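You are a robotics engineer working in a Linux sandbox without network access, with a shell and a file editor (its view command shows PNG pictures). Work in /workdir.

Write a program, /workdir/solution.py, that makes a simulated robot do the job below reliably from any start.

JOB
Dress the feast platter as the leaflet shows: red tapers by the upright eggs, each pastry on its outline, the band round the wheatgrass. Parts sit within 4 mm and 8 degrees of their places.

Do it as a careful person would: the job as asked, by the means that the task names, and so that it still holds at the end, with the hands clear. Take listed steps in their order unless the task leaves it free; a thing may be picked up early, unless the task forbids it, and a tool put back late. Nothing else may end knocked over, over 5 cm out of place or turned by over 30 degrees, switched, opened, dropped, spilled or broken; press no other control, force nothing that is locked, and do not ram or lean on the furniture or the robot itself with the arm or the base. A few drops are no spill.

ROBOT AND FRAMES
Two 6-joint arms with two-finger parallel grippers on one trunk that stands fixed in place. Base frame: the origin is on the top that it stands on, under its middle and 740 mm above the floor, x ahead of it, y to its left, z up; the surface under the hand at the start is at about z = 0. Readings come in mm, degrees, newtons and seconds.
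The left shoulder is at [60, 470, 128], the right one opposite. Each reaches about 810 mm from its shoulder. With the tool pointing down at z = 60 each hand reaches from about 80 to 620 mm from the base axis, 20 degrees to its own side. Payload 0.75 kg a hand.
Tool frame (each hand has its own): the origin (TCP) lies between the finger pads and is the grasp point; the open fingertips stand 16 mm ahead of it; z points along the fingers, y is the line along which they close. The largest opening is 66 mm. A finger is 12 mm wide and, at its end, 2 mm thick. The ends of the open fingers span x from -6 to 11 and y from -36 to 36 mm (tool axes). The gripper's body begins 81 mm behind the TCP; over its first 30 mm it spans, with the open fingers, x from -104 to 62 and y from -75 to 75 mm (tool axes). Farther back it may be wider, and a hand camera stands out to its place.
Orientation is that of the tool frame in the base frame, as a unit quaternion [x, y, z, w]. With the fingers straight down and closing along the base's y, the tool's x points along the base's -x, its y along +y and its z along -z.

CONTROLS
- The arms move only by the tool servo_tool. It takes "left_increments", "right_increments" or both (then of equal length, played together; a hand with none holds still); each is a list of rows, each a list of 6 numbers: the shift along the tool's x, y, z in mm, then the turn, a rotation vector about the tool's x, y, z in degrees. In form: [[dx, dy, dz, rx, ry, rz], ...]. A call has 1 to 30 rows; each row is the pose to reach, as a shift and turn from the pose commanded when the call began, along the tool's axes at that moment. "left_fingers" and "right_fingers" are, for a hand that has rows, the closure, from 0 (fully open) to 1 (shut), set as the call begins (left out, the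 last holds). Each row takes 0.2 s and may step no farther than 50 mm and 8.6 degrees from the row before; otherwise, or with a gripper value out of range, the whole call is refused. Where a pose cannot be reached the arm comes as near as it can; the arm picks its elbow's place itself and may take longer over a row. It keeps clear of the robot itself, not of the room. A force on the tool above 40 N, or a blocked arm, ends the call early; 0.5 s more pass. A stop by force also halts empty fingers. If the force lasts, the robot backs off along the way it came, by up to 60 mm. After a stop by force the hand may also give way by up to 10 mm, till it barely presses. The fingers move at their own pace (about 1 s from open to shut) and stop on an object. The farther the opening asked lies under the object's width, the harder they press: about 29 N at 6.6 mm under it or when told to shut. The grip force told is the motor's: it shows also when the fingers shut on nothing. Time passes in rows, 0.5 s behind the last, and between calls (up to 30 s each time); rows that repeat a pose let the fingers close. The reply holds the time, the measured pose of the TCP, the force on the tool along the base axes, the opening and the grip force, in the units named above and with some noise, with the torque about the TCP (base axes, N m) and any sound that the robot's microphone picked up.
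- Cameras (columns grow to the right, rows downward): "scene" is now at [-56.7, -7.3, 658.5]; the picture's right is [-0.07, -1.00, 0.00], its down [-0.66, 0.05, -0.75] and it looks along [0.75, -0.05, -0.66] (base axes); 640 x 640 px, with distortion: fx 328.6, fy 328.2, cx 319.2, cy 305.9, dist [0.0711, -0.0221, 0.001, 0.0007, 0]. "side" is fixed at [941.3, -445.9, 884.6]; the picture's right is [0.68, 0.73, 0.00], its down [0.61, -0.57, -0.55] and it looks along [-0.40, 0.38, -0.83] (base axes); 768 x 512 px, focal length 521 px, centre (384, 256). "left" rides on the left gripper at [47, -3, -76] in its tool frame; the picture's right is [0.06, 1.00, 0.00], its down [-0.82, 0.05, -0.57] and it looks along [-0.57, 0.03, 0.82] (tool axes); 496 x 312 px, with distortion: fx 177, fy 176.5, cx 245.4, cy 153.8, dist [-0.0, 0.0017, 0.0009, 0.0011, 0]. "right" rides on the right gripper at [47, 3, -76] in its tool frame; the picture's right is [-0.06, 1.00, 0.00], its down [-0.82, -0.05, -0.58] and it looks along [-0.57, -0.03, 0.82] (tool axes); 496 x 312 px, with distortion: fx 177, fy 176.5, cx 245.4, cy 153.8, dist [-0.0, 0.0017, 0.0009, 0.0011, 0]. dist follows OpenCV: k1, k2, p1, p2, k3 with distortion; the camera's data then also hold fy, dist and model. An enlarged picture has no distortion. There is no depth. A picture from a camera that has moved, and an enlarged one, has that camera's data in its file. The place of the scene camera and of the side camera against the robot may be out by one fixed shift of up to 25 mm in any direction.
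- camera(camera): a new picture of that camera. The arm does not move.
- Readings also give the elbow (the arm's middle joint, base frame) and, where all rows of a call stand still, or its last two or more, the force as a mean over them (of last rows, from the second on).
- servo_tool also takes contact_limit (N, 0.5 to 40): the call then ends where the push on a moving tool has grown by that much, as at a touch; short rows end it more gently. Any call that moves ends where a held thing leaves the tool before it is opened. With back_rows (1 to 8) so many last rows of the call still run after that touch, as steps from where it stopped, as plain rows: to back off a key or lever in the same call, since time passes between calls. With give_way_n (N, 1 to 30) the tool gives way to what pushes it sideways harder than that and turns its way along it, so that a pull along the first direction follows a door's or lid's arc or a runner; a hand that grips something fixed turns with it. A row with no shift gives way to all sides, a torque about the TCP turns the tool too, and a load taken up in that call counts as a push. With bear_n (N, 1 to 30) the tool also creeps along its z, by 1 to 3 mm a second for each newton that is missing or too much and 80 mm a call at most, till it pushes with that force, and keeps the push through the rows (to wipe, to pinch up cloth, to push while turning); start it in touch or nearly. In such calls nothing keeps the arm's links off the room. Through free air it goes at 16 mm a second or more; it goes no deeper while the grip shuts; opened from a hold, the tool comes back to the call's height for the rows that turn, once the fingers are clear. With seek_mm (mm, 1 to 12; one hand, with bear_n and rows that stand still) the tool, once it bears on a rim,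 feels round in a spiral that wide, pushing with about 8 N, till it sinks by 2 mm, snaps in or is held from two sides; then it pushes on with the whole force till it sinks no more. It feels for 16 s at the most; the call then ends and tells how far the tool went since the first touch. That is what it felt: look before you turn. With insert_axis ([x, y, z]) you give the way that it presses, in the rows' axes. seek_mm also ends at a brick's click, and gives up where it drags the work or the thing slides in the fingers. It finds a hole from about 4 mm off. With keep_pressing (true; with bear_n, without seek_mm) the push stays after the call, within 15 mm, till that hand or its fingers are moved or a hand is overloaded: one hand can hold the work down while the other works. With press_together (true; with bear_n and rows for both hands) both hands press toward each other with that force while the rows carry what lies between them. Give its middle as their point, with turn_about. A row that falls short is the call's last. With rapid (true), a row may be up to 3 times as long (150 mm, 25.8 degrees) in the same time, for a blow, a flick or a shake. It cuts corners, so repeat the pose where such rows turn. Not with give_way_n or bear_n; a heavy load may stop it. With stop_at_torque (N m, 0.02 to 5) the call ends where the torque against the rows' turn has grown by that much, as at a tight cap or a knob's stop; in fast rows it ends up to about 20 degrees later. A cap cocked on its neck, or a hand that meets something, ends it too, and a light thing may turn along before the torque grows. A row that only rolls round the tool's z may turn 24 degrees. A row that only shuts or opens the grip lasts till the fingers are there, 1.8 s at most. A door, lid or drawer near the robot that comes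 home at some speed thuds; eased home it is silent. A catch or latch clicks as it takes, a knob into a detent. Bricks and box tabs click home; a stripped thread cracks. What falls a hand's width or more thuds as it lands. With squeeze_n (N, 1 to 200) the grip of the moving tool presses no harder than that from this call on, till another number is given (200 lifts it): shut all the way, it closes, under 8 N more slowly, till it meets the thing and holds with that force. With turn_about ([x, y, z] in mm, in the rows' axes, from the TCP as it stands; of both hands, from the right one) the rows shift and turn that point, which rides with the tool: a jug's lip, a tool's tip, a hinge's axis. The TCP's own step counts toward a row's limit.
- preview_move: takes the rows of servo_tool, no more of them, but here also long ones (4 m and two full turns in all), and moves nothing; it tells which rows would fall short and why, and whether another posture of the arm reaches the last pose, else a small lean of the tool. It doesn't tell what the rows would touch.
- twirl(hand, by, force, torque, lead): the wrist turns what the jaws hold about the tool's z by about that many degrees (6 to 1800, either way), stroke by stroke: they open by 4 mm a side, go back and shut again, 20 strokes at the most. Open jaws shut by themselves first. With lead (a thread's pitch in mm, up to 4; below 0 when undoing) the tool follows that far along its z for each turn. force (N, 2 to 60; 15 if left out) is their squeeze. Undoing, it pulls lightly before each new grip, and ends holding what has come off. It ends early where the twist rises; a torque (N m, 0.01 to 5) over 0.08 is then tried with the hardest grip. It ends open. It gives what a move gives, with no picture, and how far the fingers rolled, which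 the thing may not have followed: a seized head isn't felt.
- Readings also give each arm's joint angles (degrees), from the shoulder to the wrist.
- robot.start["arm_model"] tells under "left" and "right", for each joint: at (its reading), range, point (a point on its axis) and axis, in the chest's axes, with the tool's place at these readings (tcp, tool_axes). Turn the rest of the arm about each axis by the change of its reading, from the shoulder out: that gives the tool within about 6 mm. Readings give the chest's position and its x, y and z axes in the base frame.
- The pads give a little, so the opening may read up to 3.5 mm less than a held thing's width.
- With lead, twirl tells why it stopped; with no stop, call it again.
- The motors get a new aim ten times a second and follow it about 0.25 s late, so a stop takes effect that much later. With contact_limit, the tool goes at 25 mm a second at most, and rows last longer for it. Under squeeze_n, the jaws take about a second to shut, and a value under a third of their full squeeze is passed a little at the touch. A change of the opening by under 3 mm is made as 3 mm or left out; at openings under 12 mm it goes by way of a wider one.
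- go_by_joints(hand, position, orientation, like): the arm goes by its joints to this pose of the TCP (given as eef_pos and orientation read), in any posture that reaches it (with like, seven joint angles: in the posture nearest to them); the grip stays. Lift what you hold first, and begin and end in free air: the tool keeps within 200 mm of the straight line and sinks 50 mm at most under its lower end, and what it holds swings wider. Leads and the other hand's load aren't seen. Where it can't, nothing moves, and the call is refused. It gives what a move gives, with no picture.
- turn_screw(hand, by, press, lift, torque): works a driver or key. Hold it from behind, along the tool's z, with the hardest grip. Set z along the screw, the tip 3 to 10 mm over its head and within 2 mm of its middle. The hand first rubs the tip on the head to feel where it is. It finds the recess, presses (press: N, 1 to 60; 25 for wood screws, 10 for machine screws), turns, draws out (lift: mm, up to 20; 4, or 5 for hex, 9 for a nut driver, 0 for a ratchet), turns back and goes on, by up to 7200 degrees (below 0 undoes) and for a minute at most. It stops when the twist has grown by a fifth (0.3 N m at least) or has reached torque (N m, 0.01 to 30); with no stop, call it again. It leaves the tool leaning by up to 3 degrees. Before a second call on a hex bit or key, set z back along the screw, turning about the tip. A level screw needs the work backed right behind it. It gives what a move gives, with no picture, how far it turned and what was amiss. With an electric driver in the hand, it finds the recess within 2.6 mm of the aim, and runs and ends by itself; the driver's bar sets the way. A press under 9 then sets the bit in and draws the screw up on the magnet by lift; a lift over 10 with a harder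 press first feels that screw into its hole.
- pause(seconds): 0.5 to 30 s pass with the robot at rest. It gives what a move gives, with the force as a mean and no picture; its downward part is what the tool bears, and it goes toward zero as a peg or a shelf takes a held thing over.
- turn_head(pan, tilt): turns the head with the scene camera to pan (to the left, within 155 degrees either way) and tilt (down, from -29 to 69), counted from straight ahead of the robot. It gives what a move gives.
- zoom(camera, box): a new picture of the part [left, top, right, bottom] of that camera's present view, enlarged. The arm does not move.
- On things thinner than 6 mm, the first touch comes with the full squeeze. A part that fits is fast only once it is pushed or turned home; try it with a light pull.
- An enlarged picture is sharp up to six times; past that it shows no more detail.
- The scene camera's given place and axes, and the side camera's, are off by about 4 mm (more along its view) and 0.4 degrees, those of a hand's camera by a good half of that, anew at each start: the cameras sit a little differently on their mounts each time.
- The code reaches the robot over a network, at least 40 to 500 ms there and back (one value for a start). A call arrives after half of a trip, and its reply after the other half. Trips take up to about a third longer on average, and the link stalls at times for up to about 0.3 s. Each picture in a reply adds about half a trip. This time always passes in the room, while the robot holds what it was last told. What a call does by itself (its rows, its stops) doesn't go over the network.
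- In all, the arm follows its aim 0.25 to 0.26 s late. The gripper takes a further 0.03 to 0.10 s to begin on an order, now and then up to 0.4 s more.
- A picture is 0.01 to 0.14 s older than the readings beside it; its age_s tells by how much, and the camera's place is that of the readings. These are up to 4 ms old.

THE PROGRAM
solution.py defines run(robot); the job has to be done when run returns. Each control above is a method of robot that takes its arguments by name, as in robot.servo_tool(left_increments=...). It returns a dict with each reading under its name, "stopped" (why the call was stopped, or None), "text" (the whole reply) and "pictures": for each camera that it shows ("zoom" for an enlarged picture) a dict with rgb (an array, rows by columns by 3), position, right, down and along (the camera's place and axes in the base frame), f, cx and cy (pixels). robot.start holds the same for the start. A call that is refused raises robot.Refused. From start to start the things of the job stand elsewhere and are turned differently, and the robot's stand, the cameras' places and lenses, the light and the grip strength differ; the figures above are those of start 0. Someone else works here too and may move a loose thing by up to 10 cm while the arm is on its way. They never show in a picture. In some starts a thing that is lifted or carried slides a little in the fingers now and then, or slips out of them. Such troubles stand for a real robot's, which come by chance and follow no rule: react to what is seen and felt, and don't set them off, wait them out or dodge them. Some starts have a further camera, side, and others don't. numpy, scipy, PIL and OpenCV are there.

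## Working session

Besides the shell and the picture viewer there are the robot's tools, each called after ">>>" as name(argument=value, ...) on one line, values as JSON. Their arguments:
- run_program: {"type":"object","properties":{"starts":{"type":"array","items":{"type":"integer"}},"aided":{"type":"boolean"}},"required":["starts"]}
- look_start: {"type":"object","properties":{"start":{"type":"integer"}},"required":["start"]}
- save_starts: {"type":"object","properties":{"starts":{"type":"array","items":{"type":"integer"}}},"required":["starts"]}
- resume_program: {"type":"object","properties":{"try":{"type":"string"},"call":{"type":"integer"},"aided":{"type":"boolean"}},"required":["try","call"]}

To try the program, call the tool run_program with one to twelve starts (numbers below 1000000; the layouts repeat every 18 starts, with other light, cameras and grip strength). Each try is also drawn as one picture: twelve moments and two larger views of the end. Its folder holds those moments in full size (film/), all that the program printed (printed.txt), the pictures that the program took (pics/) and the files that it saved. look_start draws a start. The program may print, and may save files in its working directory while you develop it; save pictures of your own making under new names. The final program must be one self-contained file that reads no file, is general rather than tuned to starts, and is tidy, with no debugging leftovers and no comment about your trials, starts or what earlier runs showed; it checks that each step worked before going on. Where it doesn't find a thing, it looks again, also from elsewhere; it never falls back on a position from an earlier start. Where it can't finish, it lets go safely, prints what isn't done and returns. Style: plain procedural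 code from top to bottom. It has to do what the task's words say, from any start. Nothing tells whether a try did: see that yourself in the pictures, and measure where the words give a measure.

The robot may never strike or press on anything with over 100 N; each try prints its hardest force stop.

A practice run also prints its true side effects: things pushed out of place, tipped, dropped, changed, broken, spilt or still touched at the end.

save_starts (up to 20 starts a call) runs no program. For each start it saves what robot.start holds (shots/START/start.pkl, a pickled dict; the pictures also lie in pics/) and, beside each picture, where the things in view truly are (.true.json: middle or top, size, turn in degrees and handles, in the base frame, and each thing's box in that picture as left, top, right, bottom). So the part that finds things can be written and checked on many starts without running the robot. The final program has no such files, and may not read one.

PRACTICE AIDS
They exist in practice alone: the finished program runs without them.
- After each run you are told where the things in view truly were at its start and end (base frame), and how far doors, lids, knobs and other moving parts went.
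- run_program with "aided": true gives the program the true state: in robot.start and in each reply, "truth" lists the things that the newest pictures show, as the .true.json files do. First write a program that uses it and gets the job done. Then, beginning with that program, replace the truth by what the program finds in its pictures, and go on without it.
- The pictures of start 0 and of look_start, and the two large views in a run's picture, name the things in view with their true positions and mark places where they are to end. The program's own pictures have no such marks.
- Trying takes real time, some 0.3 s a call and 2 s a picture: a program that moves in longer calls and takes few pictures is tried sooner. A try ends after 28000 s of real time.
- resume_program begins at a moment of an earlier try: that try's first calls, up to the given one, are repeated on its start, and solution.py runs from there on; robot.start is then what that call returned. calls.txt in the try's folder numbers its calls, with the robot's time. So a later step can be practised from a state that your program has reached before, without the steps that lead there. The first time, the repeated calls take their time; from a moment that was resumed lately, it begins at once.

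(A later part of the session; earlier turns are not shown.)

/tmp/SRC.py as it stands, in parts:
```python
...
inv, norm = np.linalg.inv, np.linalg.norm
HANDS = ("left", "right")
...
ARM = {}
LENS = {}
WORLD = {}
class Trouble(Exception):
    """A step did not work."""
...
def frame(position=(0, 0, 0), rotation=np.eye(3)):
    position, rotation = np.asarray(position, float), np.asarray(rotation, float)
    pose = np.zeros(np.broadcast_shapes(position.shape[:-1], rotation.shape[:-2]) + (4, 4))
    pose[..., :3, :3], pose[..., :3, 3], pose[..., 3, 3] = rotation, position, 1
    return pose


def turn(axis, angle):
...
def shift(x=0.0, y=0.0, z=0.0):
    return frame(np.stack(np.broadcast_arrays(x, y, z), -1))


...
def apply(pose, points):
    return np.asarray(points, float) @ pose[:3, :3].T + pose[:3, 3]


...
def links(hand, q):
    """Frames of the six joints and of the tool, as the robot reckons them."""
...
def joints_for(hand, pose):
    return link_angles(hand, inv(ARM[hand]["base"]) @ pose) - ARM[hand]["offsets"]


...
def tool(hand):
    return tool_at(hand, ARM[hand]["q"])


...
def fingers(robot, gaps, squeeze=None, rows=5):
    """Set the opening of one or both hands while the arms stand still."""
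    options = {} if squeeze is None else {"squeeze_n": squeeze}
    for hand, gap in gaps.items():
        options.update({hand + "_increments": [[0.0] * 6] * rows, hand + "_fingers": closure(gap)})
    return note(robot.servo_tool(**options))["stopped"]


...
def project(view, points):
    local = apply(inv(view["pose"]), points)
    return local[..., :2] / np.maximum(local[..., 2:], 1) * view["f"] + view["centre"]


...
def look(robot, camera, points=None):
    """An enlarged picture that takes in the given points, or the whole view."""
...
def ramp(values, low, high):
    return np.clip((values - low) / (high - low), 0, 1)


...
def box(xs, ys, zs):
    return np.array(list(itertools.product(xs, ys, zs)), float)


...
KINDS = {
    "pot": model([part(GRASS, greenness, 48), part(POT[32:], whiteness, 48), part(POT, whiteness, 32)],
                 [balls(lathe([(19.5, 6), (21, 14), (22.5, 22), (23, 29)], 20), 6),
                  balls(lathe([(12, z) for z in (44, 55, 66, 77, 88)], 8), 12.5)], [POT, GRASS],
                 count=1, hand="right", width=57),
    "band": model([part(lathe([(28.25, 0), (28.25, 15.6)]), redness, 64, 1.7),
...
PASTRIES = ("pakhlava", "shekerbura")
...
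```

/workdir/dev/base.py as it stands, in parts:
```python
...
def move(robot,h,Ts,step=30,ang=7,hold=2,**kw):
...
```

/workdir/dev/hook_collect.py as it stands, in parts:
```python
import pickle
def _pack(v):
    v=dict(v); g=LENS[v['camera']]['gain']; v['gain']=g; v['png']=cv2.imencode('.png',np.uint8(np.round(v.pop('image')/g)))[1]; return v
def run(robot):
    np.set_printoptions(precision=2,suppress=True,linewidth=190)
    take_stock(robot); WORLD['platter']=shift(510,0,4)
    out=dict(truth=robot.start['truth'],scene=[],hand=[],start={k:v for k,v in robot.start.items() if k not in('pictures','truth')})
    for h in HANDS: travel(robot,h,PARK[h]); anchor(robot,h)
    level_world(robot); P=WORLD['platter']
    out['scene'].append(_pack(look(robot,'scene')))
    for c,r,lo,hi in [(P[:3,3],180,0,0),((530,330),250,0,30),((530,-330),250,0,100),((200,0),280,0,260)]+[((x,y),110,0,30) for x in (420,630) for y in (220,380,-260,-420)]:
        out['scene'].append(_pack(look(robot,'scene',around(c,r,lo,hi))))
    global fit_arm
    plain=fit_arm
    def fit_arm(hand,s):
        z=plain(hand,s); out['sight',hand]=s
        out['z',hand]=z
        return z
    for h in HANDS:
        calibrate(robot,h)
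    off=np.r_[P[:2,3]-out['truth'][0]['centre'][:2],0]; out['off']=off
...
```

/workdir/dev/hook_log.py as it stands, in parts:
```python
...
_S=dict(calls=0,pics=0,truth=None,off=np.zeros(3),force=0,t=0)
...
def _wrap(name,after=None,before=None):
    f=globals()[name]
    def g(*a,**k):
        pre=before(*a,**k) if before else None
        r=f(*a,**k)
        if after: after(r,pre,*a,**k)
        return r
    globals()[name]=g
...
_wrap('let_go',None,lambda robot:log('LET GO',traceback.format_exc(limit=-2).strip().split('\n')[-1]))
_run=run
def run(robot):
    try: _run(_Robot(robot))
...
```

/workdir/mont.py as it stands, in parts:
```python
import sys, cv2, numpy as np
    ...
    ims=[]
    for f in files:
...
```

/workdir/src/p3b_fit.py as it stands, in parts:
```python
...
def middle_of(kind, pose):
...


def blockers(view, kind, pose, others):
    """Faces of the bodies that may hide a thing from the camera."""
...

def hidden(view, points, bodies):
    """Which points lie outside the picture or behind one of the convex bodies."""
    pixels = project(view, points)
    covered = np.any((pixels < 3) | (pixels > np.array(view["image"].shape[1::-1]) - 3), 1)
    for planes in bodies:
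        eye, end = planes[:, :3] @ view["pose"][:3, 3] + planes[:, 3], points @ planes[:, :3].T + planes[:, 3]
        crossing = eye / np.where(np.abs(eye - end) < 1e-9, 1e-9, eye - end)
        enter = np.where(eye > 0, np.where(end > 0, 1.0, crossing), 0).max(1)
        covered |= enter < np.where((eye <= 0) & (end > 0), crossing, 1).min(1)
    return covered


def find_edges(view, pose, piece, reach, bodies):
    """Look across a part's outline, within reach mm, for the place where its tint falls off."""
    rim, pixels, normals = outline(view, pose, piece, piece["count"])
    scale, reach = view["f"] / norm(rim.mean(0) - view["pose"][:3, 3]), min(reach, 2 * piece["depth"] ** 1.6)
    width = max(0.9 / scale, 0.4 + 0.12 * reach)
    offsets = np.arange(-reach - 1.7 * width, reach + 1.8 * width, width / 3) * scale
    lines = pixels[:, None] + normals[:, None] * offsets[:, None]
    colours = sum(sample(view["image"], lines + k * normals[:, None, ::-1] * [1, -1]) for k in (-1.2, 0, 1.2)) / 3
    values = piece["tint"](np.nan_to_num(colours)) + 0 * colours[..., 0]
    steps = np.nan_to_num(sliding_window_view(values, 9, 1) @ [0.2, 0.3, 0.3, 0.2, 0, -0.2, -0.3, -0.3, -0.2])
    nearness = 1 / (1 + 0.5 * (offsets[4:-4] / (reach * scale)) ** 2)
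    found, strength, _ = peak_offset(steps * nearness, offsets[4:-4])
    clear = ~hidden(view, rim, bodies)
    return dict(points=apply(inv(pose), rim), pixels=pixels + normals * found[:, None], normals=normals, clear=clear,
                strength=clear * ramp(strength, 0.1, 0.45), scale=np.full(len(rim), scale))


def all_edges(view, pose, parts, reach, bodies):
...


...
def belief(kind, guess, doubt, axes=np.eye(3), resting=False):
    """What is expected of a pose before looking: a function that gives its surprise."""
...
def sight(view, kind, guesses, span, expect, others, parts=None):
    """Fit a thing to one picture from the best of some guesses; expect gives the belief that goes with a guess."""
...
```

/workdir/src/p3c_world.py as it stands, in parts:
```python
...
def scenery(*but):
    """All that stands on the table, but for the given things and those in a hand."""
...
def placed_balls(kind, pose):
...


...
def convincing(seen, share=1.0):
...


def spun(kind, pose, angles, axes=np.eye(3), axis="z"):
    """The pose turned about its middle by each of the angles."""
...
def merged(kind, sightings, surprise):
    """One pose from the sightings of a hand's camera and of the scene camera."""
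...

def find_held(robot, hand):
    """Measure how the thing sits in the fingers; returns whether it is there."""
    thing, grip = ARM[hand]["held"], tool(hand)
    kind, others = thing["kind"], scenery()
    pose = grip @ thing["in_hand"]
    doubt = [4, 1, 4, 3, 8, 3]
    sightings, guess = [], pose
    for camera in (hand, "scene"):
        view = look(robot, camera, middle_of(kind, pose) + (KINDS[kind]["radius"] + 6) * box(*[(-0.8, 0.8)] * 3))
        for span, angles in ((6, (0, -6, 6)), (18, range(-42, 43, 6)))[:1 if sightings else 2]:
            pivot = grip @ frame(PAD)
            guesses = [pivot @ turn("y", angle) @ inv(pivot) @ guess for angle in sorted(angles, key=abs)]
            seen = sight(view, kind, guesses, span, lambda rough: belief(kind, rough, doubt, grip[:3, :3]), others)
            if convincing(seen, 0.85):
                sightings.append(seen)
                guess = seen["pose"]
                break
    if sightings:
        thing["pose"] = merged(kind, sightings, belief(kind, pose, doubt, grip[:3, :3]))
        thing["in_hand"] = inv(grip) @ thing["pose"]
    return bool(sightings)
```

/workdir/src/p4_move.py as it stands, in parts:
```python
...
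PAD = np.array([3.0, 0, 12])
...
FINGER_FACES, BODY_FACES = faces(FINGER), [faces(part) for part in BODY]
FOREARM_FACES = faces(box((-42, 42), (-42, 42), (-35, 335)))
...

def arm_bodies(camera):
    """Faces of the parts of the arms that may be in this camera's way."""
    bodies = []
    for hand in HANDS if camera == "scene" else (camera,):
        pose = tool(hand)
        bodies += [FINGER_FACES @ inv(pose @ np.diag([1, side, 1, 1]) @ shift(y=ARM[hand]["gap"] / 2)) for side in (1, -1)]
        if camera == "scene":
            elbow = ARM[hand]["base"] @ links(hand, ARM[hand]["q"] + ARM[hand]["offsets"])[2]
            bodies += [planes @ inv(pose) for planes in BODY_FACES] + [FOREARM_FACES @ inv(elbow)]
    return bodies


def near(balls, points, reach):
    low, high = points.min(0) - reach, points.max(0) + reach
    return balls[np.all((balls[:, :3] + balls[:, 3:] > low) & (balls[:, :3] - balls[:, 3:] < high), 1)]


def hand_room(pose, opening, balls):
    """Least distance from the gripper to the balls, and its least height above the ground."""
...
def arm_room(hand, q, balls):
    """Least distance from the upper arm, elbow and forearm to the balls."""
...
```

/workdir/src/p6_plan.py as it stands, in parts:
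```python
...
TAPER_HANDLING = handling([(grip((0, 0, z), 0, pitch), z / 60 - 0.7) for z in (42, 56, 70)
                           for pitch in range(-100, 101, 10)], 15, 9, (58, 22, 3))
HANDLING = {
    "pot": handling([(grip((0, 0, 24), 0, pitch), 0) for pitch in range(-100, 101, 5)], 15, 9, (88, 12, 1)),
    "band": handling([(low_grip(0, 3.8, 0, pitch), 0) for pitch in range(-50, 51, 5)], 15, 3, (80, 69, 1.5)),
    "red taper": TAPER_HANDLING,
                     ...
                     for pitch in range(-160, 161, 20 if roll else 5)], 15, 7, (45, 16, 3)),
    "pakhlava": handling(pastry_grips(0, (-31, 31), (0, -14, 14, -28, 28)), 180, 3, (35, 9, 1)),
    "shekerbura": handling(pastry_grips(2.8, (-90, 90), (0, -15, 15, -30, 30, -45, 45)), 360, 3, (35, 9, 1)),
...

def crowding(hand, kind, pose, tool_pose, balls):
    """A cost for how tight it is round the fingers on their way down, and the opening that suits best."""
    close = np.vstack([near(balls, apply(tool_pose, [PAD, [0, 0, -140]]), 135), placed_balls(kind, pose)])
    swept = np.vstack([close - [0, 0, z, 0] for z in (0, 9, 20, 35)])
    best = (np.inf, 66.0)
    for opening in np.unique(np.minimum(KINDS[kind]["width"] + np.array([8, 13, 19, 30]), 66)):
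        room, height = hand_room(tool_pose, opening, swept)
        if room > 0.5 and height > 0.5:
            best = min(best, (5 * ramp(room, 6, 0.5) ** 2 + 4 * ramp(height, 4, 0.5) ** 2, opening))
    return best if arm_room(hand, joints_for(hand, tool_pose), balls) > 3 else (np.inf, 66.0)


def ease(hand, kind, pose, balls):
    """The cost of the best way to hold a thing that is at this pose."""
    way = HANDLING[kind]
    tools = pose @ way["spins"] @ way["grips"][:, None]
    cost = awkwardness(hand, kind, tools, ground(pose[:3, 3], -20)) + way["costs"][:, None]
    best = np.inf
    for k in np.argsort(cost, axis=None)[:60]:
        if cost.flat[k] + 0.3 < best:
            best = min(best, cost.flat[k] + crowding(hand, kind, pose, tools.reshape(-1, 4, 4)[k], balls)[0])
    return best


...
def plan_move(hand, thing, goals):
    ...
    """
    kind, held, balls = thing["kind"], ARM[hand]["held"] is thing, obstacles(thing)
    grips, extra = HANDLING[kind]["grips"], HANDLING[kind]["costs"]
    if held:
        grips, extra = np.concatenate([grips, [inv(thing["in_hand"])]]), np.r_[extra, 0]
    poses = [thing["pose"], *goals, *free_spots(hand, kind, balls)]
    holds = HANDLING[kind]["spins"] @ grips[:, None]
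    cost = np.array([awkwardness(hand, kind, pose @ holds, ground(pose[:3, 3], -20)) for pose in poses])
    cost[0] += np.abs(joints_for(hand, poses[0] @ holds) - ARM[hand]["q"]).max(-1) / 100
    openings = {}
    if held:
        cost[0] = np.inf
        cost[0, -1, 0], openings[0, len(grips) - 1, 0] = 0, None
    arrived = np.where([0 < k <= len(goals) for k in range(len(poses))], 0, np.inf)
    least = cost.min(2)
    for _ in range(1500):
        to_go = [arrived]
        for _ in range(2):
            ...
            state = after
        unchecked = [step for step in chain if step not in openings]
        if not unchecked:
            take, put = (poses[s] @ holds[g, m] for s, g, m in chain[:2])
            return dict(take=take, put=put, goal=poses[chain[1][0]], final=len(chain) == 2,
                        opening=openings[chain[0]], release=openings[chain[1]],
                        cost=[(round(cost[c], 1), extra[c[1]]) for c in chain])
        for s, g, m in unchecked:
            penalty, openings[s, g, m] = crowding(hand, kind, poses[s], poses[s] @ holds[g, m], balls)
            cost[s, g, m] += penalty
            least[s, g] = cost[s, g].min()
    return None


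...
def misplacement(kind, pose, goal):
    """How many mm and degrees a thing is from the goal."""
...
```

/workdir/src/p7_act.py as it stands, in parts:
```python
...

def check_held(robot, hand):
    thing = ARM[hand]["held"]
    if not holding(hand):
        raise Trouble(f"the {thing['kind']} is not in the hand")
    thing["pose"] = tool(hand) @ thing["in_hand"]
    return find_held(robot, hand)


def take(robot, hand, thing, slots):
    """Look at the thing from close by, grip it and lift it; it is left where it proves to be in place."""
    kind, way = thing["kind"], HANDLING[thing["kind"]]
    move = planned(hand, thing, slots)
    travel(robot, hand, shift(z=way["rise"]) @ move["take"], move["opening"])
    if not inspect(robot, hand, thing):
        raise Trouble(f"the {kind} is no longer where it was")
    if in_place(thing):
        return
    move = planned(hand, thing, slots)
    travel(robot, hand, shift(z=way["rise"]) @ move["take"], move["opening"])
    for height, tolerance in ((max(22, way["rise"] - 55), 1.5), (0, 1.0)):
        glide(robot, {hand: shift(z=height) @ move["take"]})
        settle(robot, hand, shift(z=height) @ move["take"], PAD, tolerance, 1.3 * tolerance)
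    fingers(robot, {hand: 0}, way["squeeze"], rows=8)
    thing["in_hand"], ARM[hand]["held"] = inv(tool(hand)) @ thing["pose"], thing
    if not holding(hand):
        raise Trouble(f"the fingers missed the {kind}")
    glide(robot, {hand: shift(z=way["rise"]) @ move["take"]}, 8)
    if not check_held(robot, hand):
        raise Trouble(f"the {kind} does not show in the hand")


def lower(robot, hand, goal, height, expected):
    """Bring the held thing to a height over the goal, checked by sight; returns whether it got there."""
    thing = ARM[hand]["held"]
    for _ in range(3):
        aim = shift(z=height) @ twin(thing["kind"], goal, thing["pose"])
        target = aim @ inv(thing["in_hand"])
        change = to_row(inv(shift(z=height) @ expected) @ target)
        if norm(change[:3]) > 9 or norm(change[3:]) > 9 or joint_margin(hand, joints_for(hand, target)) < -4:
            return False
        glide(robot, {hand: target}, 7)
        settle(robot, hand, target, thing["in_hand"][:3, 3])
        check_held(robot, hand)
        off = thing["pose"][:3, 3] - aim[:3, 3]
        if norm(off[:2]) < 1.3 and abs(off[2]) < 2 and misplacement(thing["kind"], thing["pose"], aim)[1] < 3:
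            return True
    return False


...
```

View /tmp/m.png

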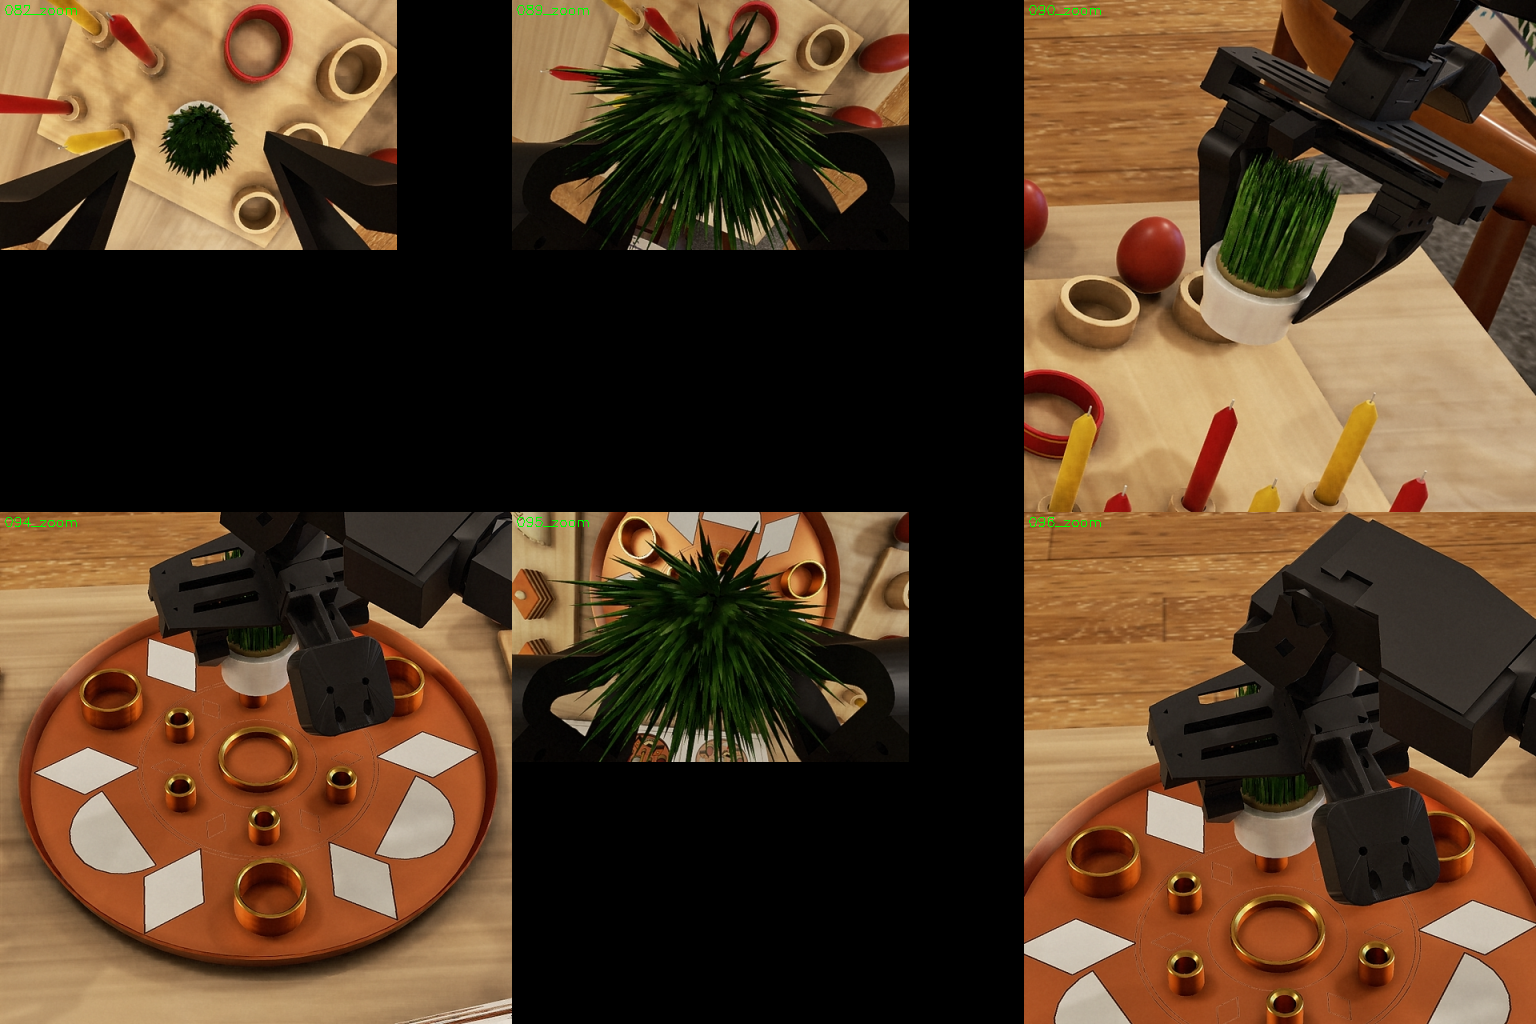

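```bash
cd /workdir/runs/011_start0/pics; python3 /workdir/mont.py /tmp/m.png 3 0.8 $(ls *.png | tail -9 | sed -n '1p;3p;9p'); python3 - <<'EOF'
import cv2
im=cv2.imread('/workdir/runs/011_start1/pics/096_zoom.png')[440:610,220:420]
cv2.imwrite('/tmp/n.png',cv2.resize(im,None,fx=4,fy=4,interpolation=cv2.INTER_CUBIC))
EOF
```

```text
(no output)
```

View /tmp/m.png

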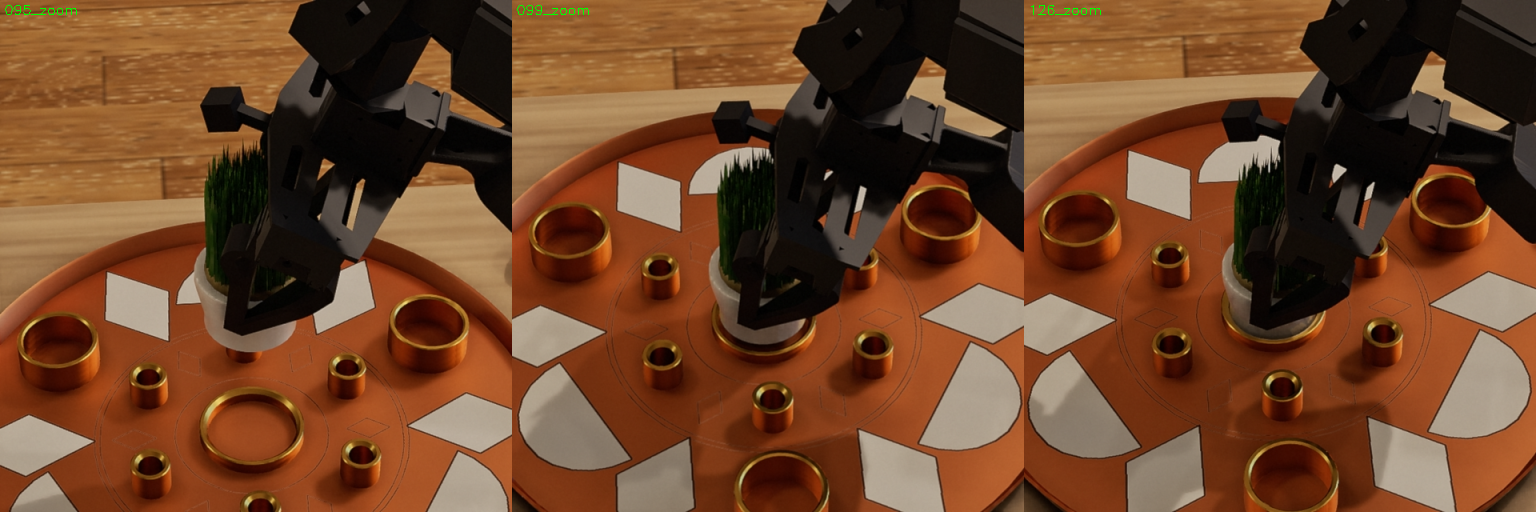

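View /tmp/n.png

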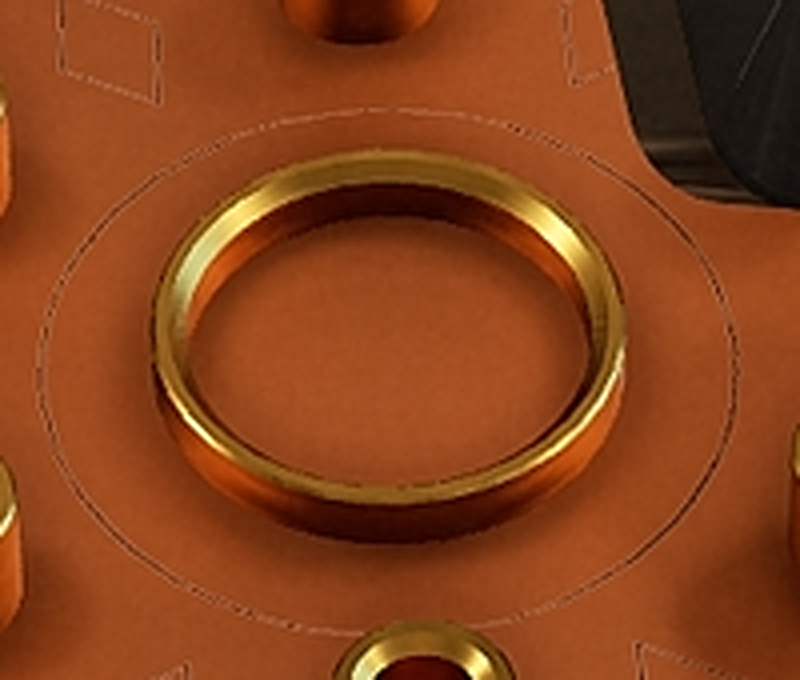

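```bash
cd /workdir; python3 - <<'EOF'
def sub(p,a,b,n=1):
    s=open(p).read(); assert s.count(a)>=1,(p,a); open(p,'w').write(s.replace(a,b))
def between(p,a,b,new):
    s=open(p).read(); i=s.index(a); j=s.index(b,i) if b else len(s); open(p,'w').write(s[:i]+new+s[j:])
between('src/p3b_fit.py','def hidden(','def find_edges','''def behind(eye, points, bodies):
    """Which points lie behind one of the convex bodies, seen from the eye."""
    covered = np.zeros(len(points), bool)
    for planes in bodies:
        start, end = planes[:, :3] @ eye + planes[:, 3], points @ planes[:, :3].T + planes[:, 3]
        crossing = start / np.where(np.abs(start - end) < 1e-9, 1e-9, start - end)
        enter = np.where(start > 0, np.where(end > 0, 1.0, crossing), 0).max(1)
        covered |= enter < np.where((start <= 0) & (end > 0), crossing, 1).min(1)
    return covered


def hidden(view, points, bodies):
    pixels = project(view, points)
    outside = np.any((pixels < 3) | (pixels > np.array(view["image"].shape[1::-1]) - 3), 1)
    return outside | behind(view["pose"][:3, 3], points, bodies)


''')
between('src/p4_move.py','def arm_bodies(','def near(','''def gripper_bodies(pose, gap):
    return ([FINGER_FACES @ inv(pose @ np.diag([1, side, 1, 1]) @ shift(y=gap / 2)) for side in (1, -1)]
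            + [planes @ inv(pose) for planes in BODY_FACES])


def arm_bodies(camera):
    """Faces of the parts of the arms that may be in this camera's way."""
    if camera != "scene":
        return gripper_bodies(tool(camera), ARM[camera]["gap"])[:2]
    bodies = []
    for hand in HANDS:
        elbow = ARM[hand]["base"] @ links(hand, ARM[hand]["q"] + ARM[hand]["offsets"])[2]
        bodies += gripper_bodies(tool(hand), ARM[hand]["gap"]) + [FOREARM_FACES @ inv(elbow)]
    return bodies


''')
between('src/p3c_world.py','def find_held(',None,'''def sight_held(view, kind, pose, grip, wide):
    """Find a held thing about where it should be, or else turned in the fingers."""
    doubt, pivot, others = [3, 1, 3, 2, 6, 3], grip @ frame(PAD), scenery()
    if all_edges(view, pose, KINDS[kind]["parts"], 1.2, blockers(view, kind, pose, others))["clear"].mean() < 0.3:
        return []
    pitched = [pivot @ turn("y", angle) @ inv(pivot) @ pose for angle in sorted(range(-42, 43, 6), key=abs)]
    seen = sight(view, kind, pitched[:3], 5, lambda _: belief(kind, pose, doubt, grip[:3, :3]), others)
    if wide and not convincing(seen, 1.3):
        swung = spun(kind, pose, range(-48, 49, 6), pose[:3, :3]) if kind in PASTRIES else []
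        again = sight(view, kind, pitched + swung, 16, lambda rough: belief(kind, rough, doubt, grip[:3, :3]), others)
        if again["agreement"] > seen["agreement"] + 0.15 and again["visible"] > 0.8 * seen["visible"]:
            seen = again
    return [seen] if convincing(seen, 0.85) else []


def find_held(robot, hand):
    """Measure how the thing sits in the fingers; returns whether it was seen there."""
    thing, grip = ARM[hand]["held"], tool(hand)
    kind, pose, sightings = thing["kind"], grip @ thing["in_hand"], []
    for camera in ("scene",) if kind == "pot" else (hand, "scene"):
        view = look(robot, camera, middle_of(kind, pose) + (KINDS[kind]["radius"] + 6) * box(*[(-0.8, 0.8)] * 3))
        sightings += sight_held(view, kind, sightings[0]["pose"] if sightings else pose, grip, not sightings)
    if sightings:
        pose = merged(kind, sightings, belief(kind, pose, [3, 1, 3, 2, 6, 3], grip[:3, :3]))
    thing["pose"], thing["in_hand"] = pose, inv(grip) @ pose
    return bool(sightings)
''')
between('src/p6_plan.py','def crowding(','def ease(','''def crowding(hand, kind, pose, tool_pose, balls, slack=0.0):
    """A cost for how tight it is round the fingers and how much they hide, and the opening that suits best."""
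    own = placed_balls(kind, pose) - [0, 0, 0, slack]
    close = np.vstack([near(balls, apply(tool_pose, [PAD, [0, 0, -140]]), 135), own])
    swept = np.vstack([close - [0, 0, z, 0] for z in (0, 9, 20, 35)])
    cost, best = np.inf, 66.0
    for opening in np.unique(np.minimum(KINDS[kind]["width"] + np.array([8, 13, 19, 30]), 66)):
        room, height = hand_room(tool_pose, opening, swept)
        if room > 0.5 and height > 0.5:
            cost, best = min((cost, best), (5 * ramp(room, 6 + slack, 0.5) ** 2 + 4 * ramp(height, 4, 0.5) ** 2, opening))
    if arm_room(hand, joints_for(hand, tool_pose), balls) < 3:
        return np.inf, best
    covered = behind(WORLD["scene"][:3, 3], own[:, :3], gripper_bodies(tool_pose, KINDS[kind]["width"]))
    return cost + (3 if kind == "pot" else 0.8) * covered.mean() ** 2, best


''')
sub('src/p6_plan.py','''    cost[0] += np.abs(joints_for(hand, poses[0] @ holds) - ARM[hand]["q"]).max(-1) / 100
''','''    for k in range(1 + held * len(goals)):
        cost[k] += np.abs(joints_for(hand, poses[k] @ holds) - ARM[hand]["q"]).max(-1) / 200
''')
sub('src/p6_plan.py','''poses[s] @ holds[g, m], balls)
            cost''','''poses[s] @ holds[g, m], balls,
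                                                  2.5 * (held and g == len(grips) - 1))
            cost''')
sub('src/p6_plan.py','(58, 22, 3)','(58, 22, 4)'); sub('src/p6_plan.py','(88, 12, 1)','(88, 12, 3.5)'); sub('src/p6_plan.py','(80, 69, 1.5)','(80, 69, 2.5)'); sub('src/p6_plan.py','(35, 9, 1)','(35, 9, 1.5)')
sub('src/p7_act.py','''    thing["pose"] = tool(hand) @ thing["in_hand"]
    return find_held''','''    return find_held''')
sub('src/p7_act.py','''    thing["in_hand"], ARM[hand]["held"] = inv(tool(hand)) @ thing["pose"], thing
''','''    off_centre = apply(inv(tool(hand)) @ move["take"], PAD)[1]
    thing["in_hand"], ARM[hand]["held"] = shift(y=-off_centre) @ inv(tool(hand)) @ thing["pose"], thing
''')
sub('src/p7_act.py','''    if not check_held(robot, hand):
        raise Trouble(f"the {kind} does not show in the hand")
''','''    check_held(robot, hand)
''')
sub('src/p7_act.py','''def lower(robot, hand, goal, height, expected):
    """Bring the held thing to a height over the goal, checked by sight; returns whether it got there."""
    thing = ARM[hand]["held"]
''','''def lower(robot, hand, goal, height, expected):
    """Bring the held thing to a height over the goal, checked by sight; returns whether it got there."""
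    thing = ARM[hand]["held"]
    sideways, tries = (1.3, 5) if height > 5 else (1.9, 2)
''')
sub('src/p7_act.py','''thing["in_hand"][:3, 3])
        check_held''','''thing["in_hand"][:3, 3], 0.65 * sideways, 1.6, tries)
        check_held''')
sub('src/p7_act.py','''norm(off[:2]) < 1.3 and abs(off[2]) < 2 and misplacement(thing["kind"], thing["pose"], aim)[1] < 3:''','''norm(off[:2]) < sideways and abs(off[2]) < 2.5 and misplacement(thing["kind"], thing["pose"], aim)[1] < 4:''')
sub('dev/hook_log.py',"_run=run\n",'''def _pack(v):
    v=dict(v); g=LENS[v['camera']]['gain']; v['gain']=g; v['png']=cv2.imencode('.png',np.uint8(np.clip(np.round(v.pop('image')/g),0,255)),[cv2.IMWRITE_PNG_COMPRESSION,1])[1]; return v
_VIEWS=[]
_wrap('look',lambda r,p,*a,**k:_VIEWS.append(r))
def _record(name):
    f=globals()[name]
    def g(robot,*a,**k):
        def bare(t): return {k:(_pack(v) if k=='view' else v) for k,v in t.items() if k!='edges' and (k!='view' or any(t is x for x in a))}
        idx=lambda t:None if t is None else [i for i,x in enumerate(WORLD['things']) if x is t][0]
        d=pickle.dumps(dict(ARM={h:dict(ARM[h],held=idx(ARM[h]['held'])) for h in HANDS},WORLD=dict(WORLD,things=[bare(t) for t in WORLD['things']]),args=[('thing',idx(x)) if isinstance(x,dict) else x for x in a],off=_S['off']))
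        n=len(_VIEWS); c=_S['calls']
        try: return f(robot,*a,**k)
        finally:
            pickle.dump(dict(state=d,views=[_pack(v) for v in _VIEWS[n:]],truth=_S['truth'],name=name),open('rec%04d_%s.pkl'%(c,name),'wb'))
            if name!='find_platter': _VIEWS.clear()
    globals()[name]=g
for _n in ('find_held','inspect','survey','find_platter'): _record(_n)
_run=run
''')
EOF
./build.sh hook_log hook_short
```

```text
1892 solution.py
```

>>> run_program(starts=[0,1], aided=true)

```text
start 0: the program crashed; ended at 490 s after 383 calls; force stops 0; side effects: feast taper1 is still touched; picture: runs/012_start0/film.png
truly, at the start (base frame, mm): copper feast platter middle [522.0, -47.0, 13.0], turned 89.0 degrees; wheatgrass pot middle [493.0, -388.0, 59.0], turned -92.0 degrees; red band middle [529.0, -301.0, 19.0], turned 31.0 degrees; red taper middle [385.0, -435.0, 55.0], turned 90.0 degrees; red taper middle [385.0, -285.0, 55.0], turned 90.0 degrees; red taper middle [438.0, -360.0, 55.0], turned 90.0 degrees; yellow taper middle [385.0, -360.0, 55.0], turned 90.0 degrees; yellow taper middle [438.0, -435.0, 55.0], turned 90.0 degrees; yellow taper middle [438.0, -285.0, 55.0], turned 90.0 degrees; feast egg middle [664.0, -440.0, 27.0], turned 16.0 degrees; feast egg middle [697.0, -354.0, 19.0], turned -104.0 degrees; feast egg middle [665.0, -264.0, 27.0], turned -50.0 degrees; saffron pakhlava middle [393.0, 205.0, 24.0], turned -179.0 degrees; saffron pakhlava middle [392.0, 280.0, 24.0], turned -179.0 degrees; saffron pakhlava middle [390.0, 355.0, 24.0], turned -179.0 degrees; saffron pakhlava middle [490.0, 207.0, 24.0], turned -179.0 degrees
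truly, at the end (base frame, mm): copper feast platter middle [522.0, -47.0, 13.0], turned 89.0 degrees; wheatgrass pot middle [522.0, -47.0, 54.0], turned -134.0 degrees; red band middle [521.0, -47.0, 50.0], turned -149.0 degrees; red taper middle [385.0, -436.0, 55.0], turned 90.0 degrees; red taper middle [453.0, -46.0, 67.0], turned -70.0 degrees; red taper middle [438.0, -361.0, 55.0], turned 90.0 degrees; yellow taper middle [385.0, -361.0, 55.0], turned 90.0 degrees; yellow taper middle [438.0, -436.0, 55.0], turned 90.0 degrees; yellow taper middle [489.0, -102.0, 50.0], turned 21.0 degrees; feast egg middle [664.0, -440.0, 27.0], turned 16.0 degrees; feast egg middle [697.0, -354.0, 19.0], turned -104.0 degrees; feast egg middle [665.0, -264.0, 27.0], turned -50.0 degrees; saffron pakhlava middle [393.0, 205.0, 24.0], turned -179.0 degrees; saffron pakhlava middle [392.0, 280.0, 24.0], turned -179.0 degrees; saffron pakhlava middle [390.0, 355.0, 24.0], turned -179.0 degrees; saffron pakhlava middle [490.0, 207.0, 24.0], turned -179.0 degrees
the pot is no longer where it was
the pot is no longer where it was
the red taper could not be lined up
Traceback (most recent call last):
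  File "solution.py", line 1789, in run
    advance(robot, kinds)
    ~~~~~~~^^^^^^^^^^^^^^
  File "solution.py", line 1828, in g
    r=f(*a,**k)
  File "solution.py", line 1746, in advance
    put(robot, hand, handy)
    ~~~^^^^^^^^^^^^^^^^^^^^
  File "solution.py", line 1628, in put
    raise Trouble(f"the {thing['kind']} could not be lined up")
<run_path>.Trouble: the red taper could not be lined up

During handling of the above exception, another exception occurred:

Traceback (most recent call last):
  File "solution.py", line 1889, in run
    try: _run(_Robot(robot))
         ~~~~^^^^^^^^^^^^^^^
  File "solution.py", line 1795, in run
    let_go(robot)
    ~~~~~~^^^^^^^
  File "solution.py", line 1828, in g
    r=f(*a,**k)
  File "solution.py", line 1760, in let_go
    put(robot, hand, [])
    ~~~^^^^^^^^^^^^^^^^^
  File "solution.py", line 1620, in put
    move, before = planned(hand, thing, slots), WORLD["platter"]
                   ~~~~~~~^^^^^^^^^^^^^^^^^^^^
  File "solution.py", line 1562, in planned
    raise Trouble(f"no way was found to move the {thing['kind']}")
<run_path>.Trouble: no way was found to move the red taper

start 1: the program crashed; ended at 343 s after 231 calls; force stops 0; side effects: feast taper4 is still touched; picture: runs/012_start1/film.png
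truly, at the start (base frame, mm): copper feast platter middle [520.0, -40.0, 13.0], turned 90.0 degrees; wheatgrass pot middle [507.0, -395.0, 59.0], turned -149.0 degrees; red band middle [515.0, -305.0, 19.0], turned 90.0 degrees; red taper middle [385.0, -435.0, 55.0], turned 90.0 degrees; red taper middle [385.0, -285.0, 55.0], turned 90.0 degrees; red taper middle [438.0, -360.0, 55.0], turned 90.0 degrees; yellow taper middle [385.0, -360.0, 55.0], turned 90.0 degrees; yellow taper middle [438.0, -435.0, 55.0], turned 90.0 degrees; yellow taper middle [438.0, -285.0, 55.0], turned 90.0 degrees; feast egg middle [634.0, -404.0, 37.0], turned -102.0 degrees; feast egg middle [692.0, -333.0, 27.0], turned -103.0 degrees; feast egg middle [669.0, -252.0, 27.0], turned 141.0 degrees; saffron pakhlava middle [386.0, 201.0, 24.0], turned 179.0 degrees; saffron pakhlava middle [387.0, 276.0, 24.0], turned 179.0 degrees; saffron pakhlava middle [388.0, 351.0, 24.0], turned 179.0 degrees; saffron pakhlava middle [483.0, 200.0, 24.0], turned 179.0 degrees
truly, at the end (base frame, mm): copper feast platter middle [520.0, -40.0, 13.0], turned 90.0 degrees; wheatgrass pot middle [520.0, -40.0, 54.0], turned 180.0 degrees; red band middle [521.0, -40.0, 50.0], turned -72.0 degrees; red taper middle [385.0, -435.0, 55.0], turned 90.0 degrees; red taper middle [385.0, -285.0, 55.0], turned 90.0 degrees; red taper middle [438.0, -360.0, 55.0], turned 90.0 degrees; yellow taper middle [385.0, -360.0, 55.0], turned 90.0 degrees; yellow taper middle [489.0, -92.0, 67.0], turned 11.0 degrees; yellow taper middle [438.0, -285.0, 55.0], turned 90.0 degrees; feast egg middle [634.0, -404.0, 37.0], turned -102.0 degrees; feast egg middle [692.0, -333.0, 27.0], turned -103.0 degrees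; feast egg middle [669.0, -252.0, 27.0], turned 141.0 degrees; saffron pakhlava middle [386.0, 201.0, 24.0], turned 179.0 degrees; saffron pakhlava middle [387.0, 276.0, 24.0], turned 179.0 degrees; saffron pakhlava middle [388.0, 351.0, 24.0], turned 179.0 degrees; saffron pakhlava middle [483.0, 200.0, 24.0], turned 179.0 degrees
the yellow taper could not be lined up
Traceback (most recent call last):
  File "solution.py", line 1789, in run
    advance(robot, kinds)
    ~~~~~~~^^^^^^^^^^^^^^
  File "solution.py", line 1828, in g
    r=f(*a,**k)
  File "solution.py", line 1746, in advance
    put(robot, hand, handy)
    ~~~^^^^^^^^^^^^^^^^^^^^
  File "solution.py", line 1628, in put
    raise Trouble(f"the {thing['kind']} could not be lined up")
<run_path>.Trouble: the yellow taper could not be lined up

During handling of the above exception, another exception occurred:

Traceback (most recent call last):
  File "solution.py", line 1889, in run
    try: _run(_Robot(robot))
         ~~~~^^^^^^^^^^^^^^^
  File "solution.py", line 1795, in run
    let_go(robot)
    ~~~~~~^^^^^^^
  File "solution.py", line 1828, in g
    r=f(*a,**k)
  File "solution.py", line 1760, in let_go
    put(robot, hand, [])
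    ~~~^^^^^^^^^^^^^^^^^
  File "solution.py", line 1620, in put
    move, before = planned(hand, thing, slots), WORLD["platter"]
                   ~~~~~~~^^^^^^^^^^^^^^^^^^^^
  File "solution.py", line 1562, in planned
    raise Trouble(f"no way was found to move the {thing['kind']}")
<run_path>.Trouble: no way was found to move the yellow taper
```

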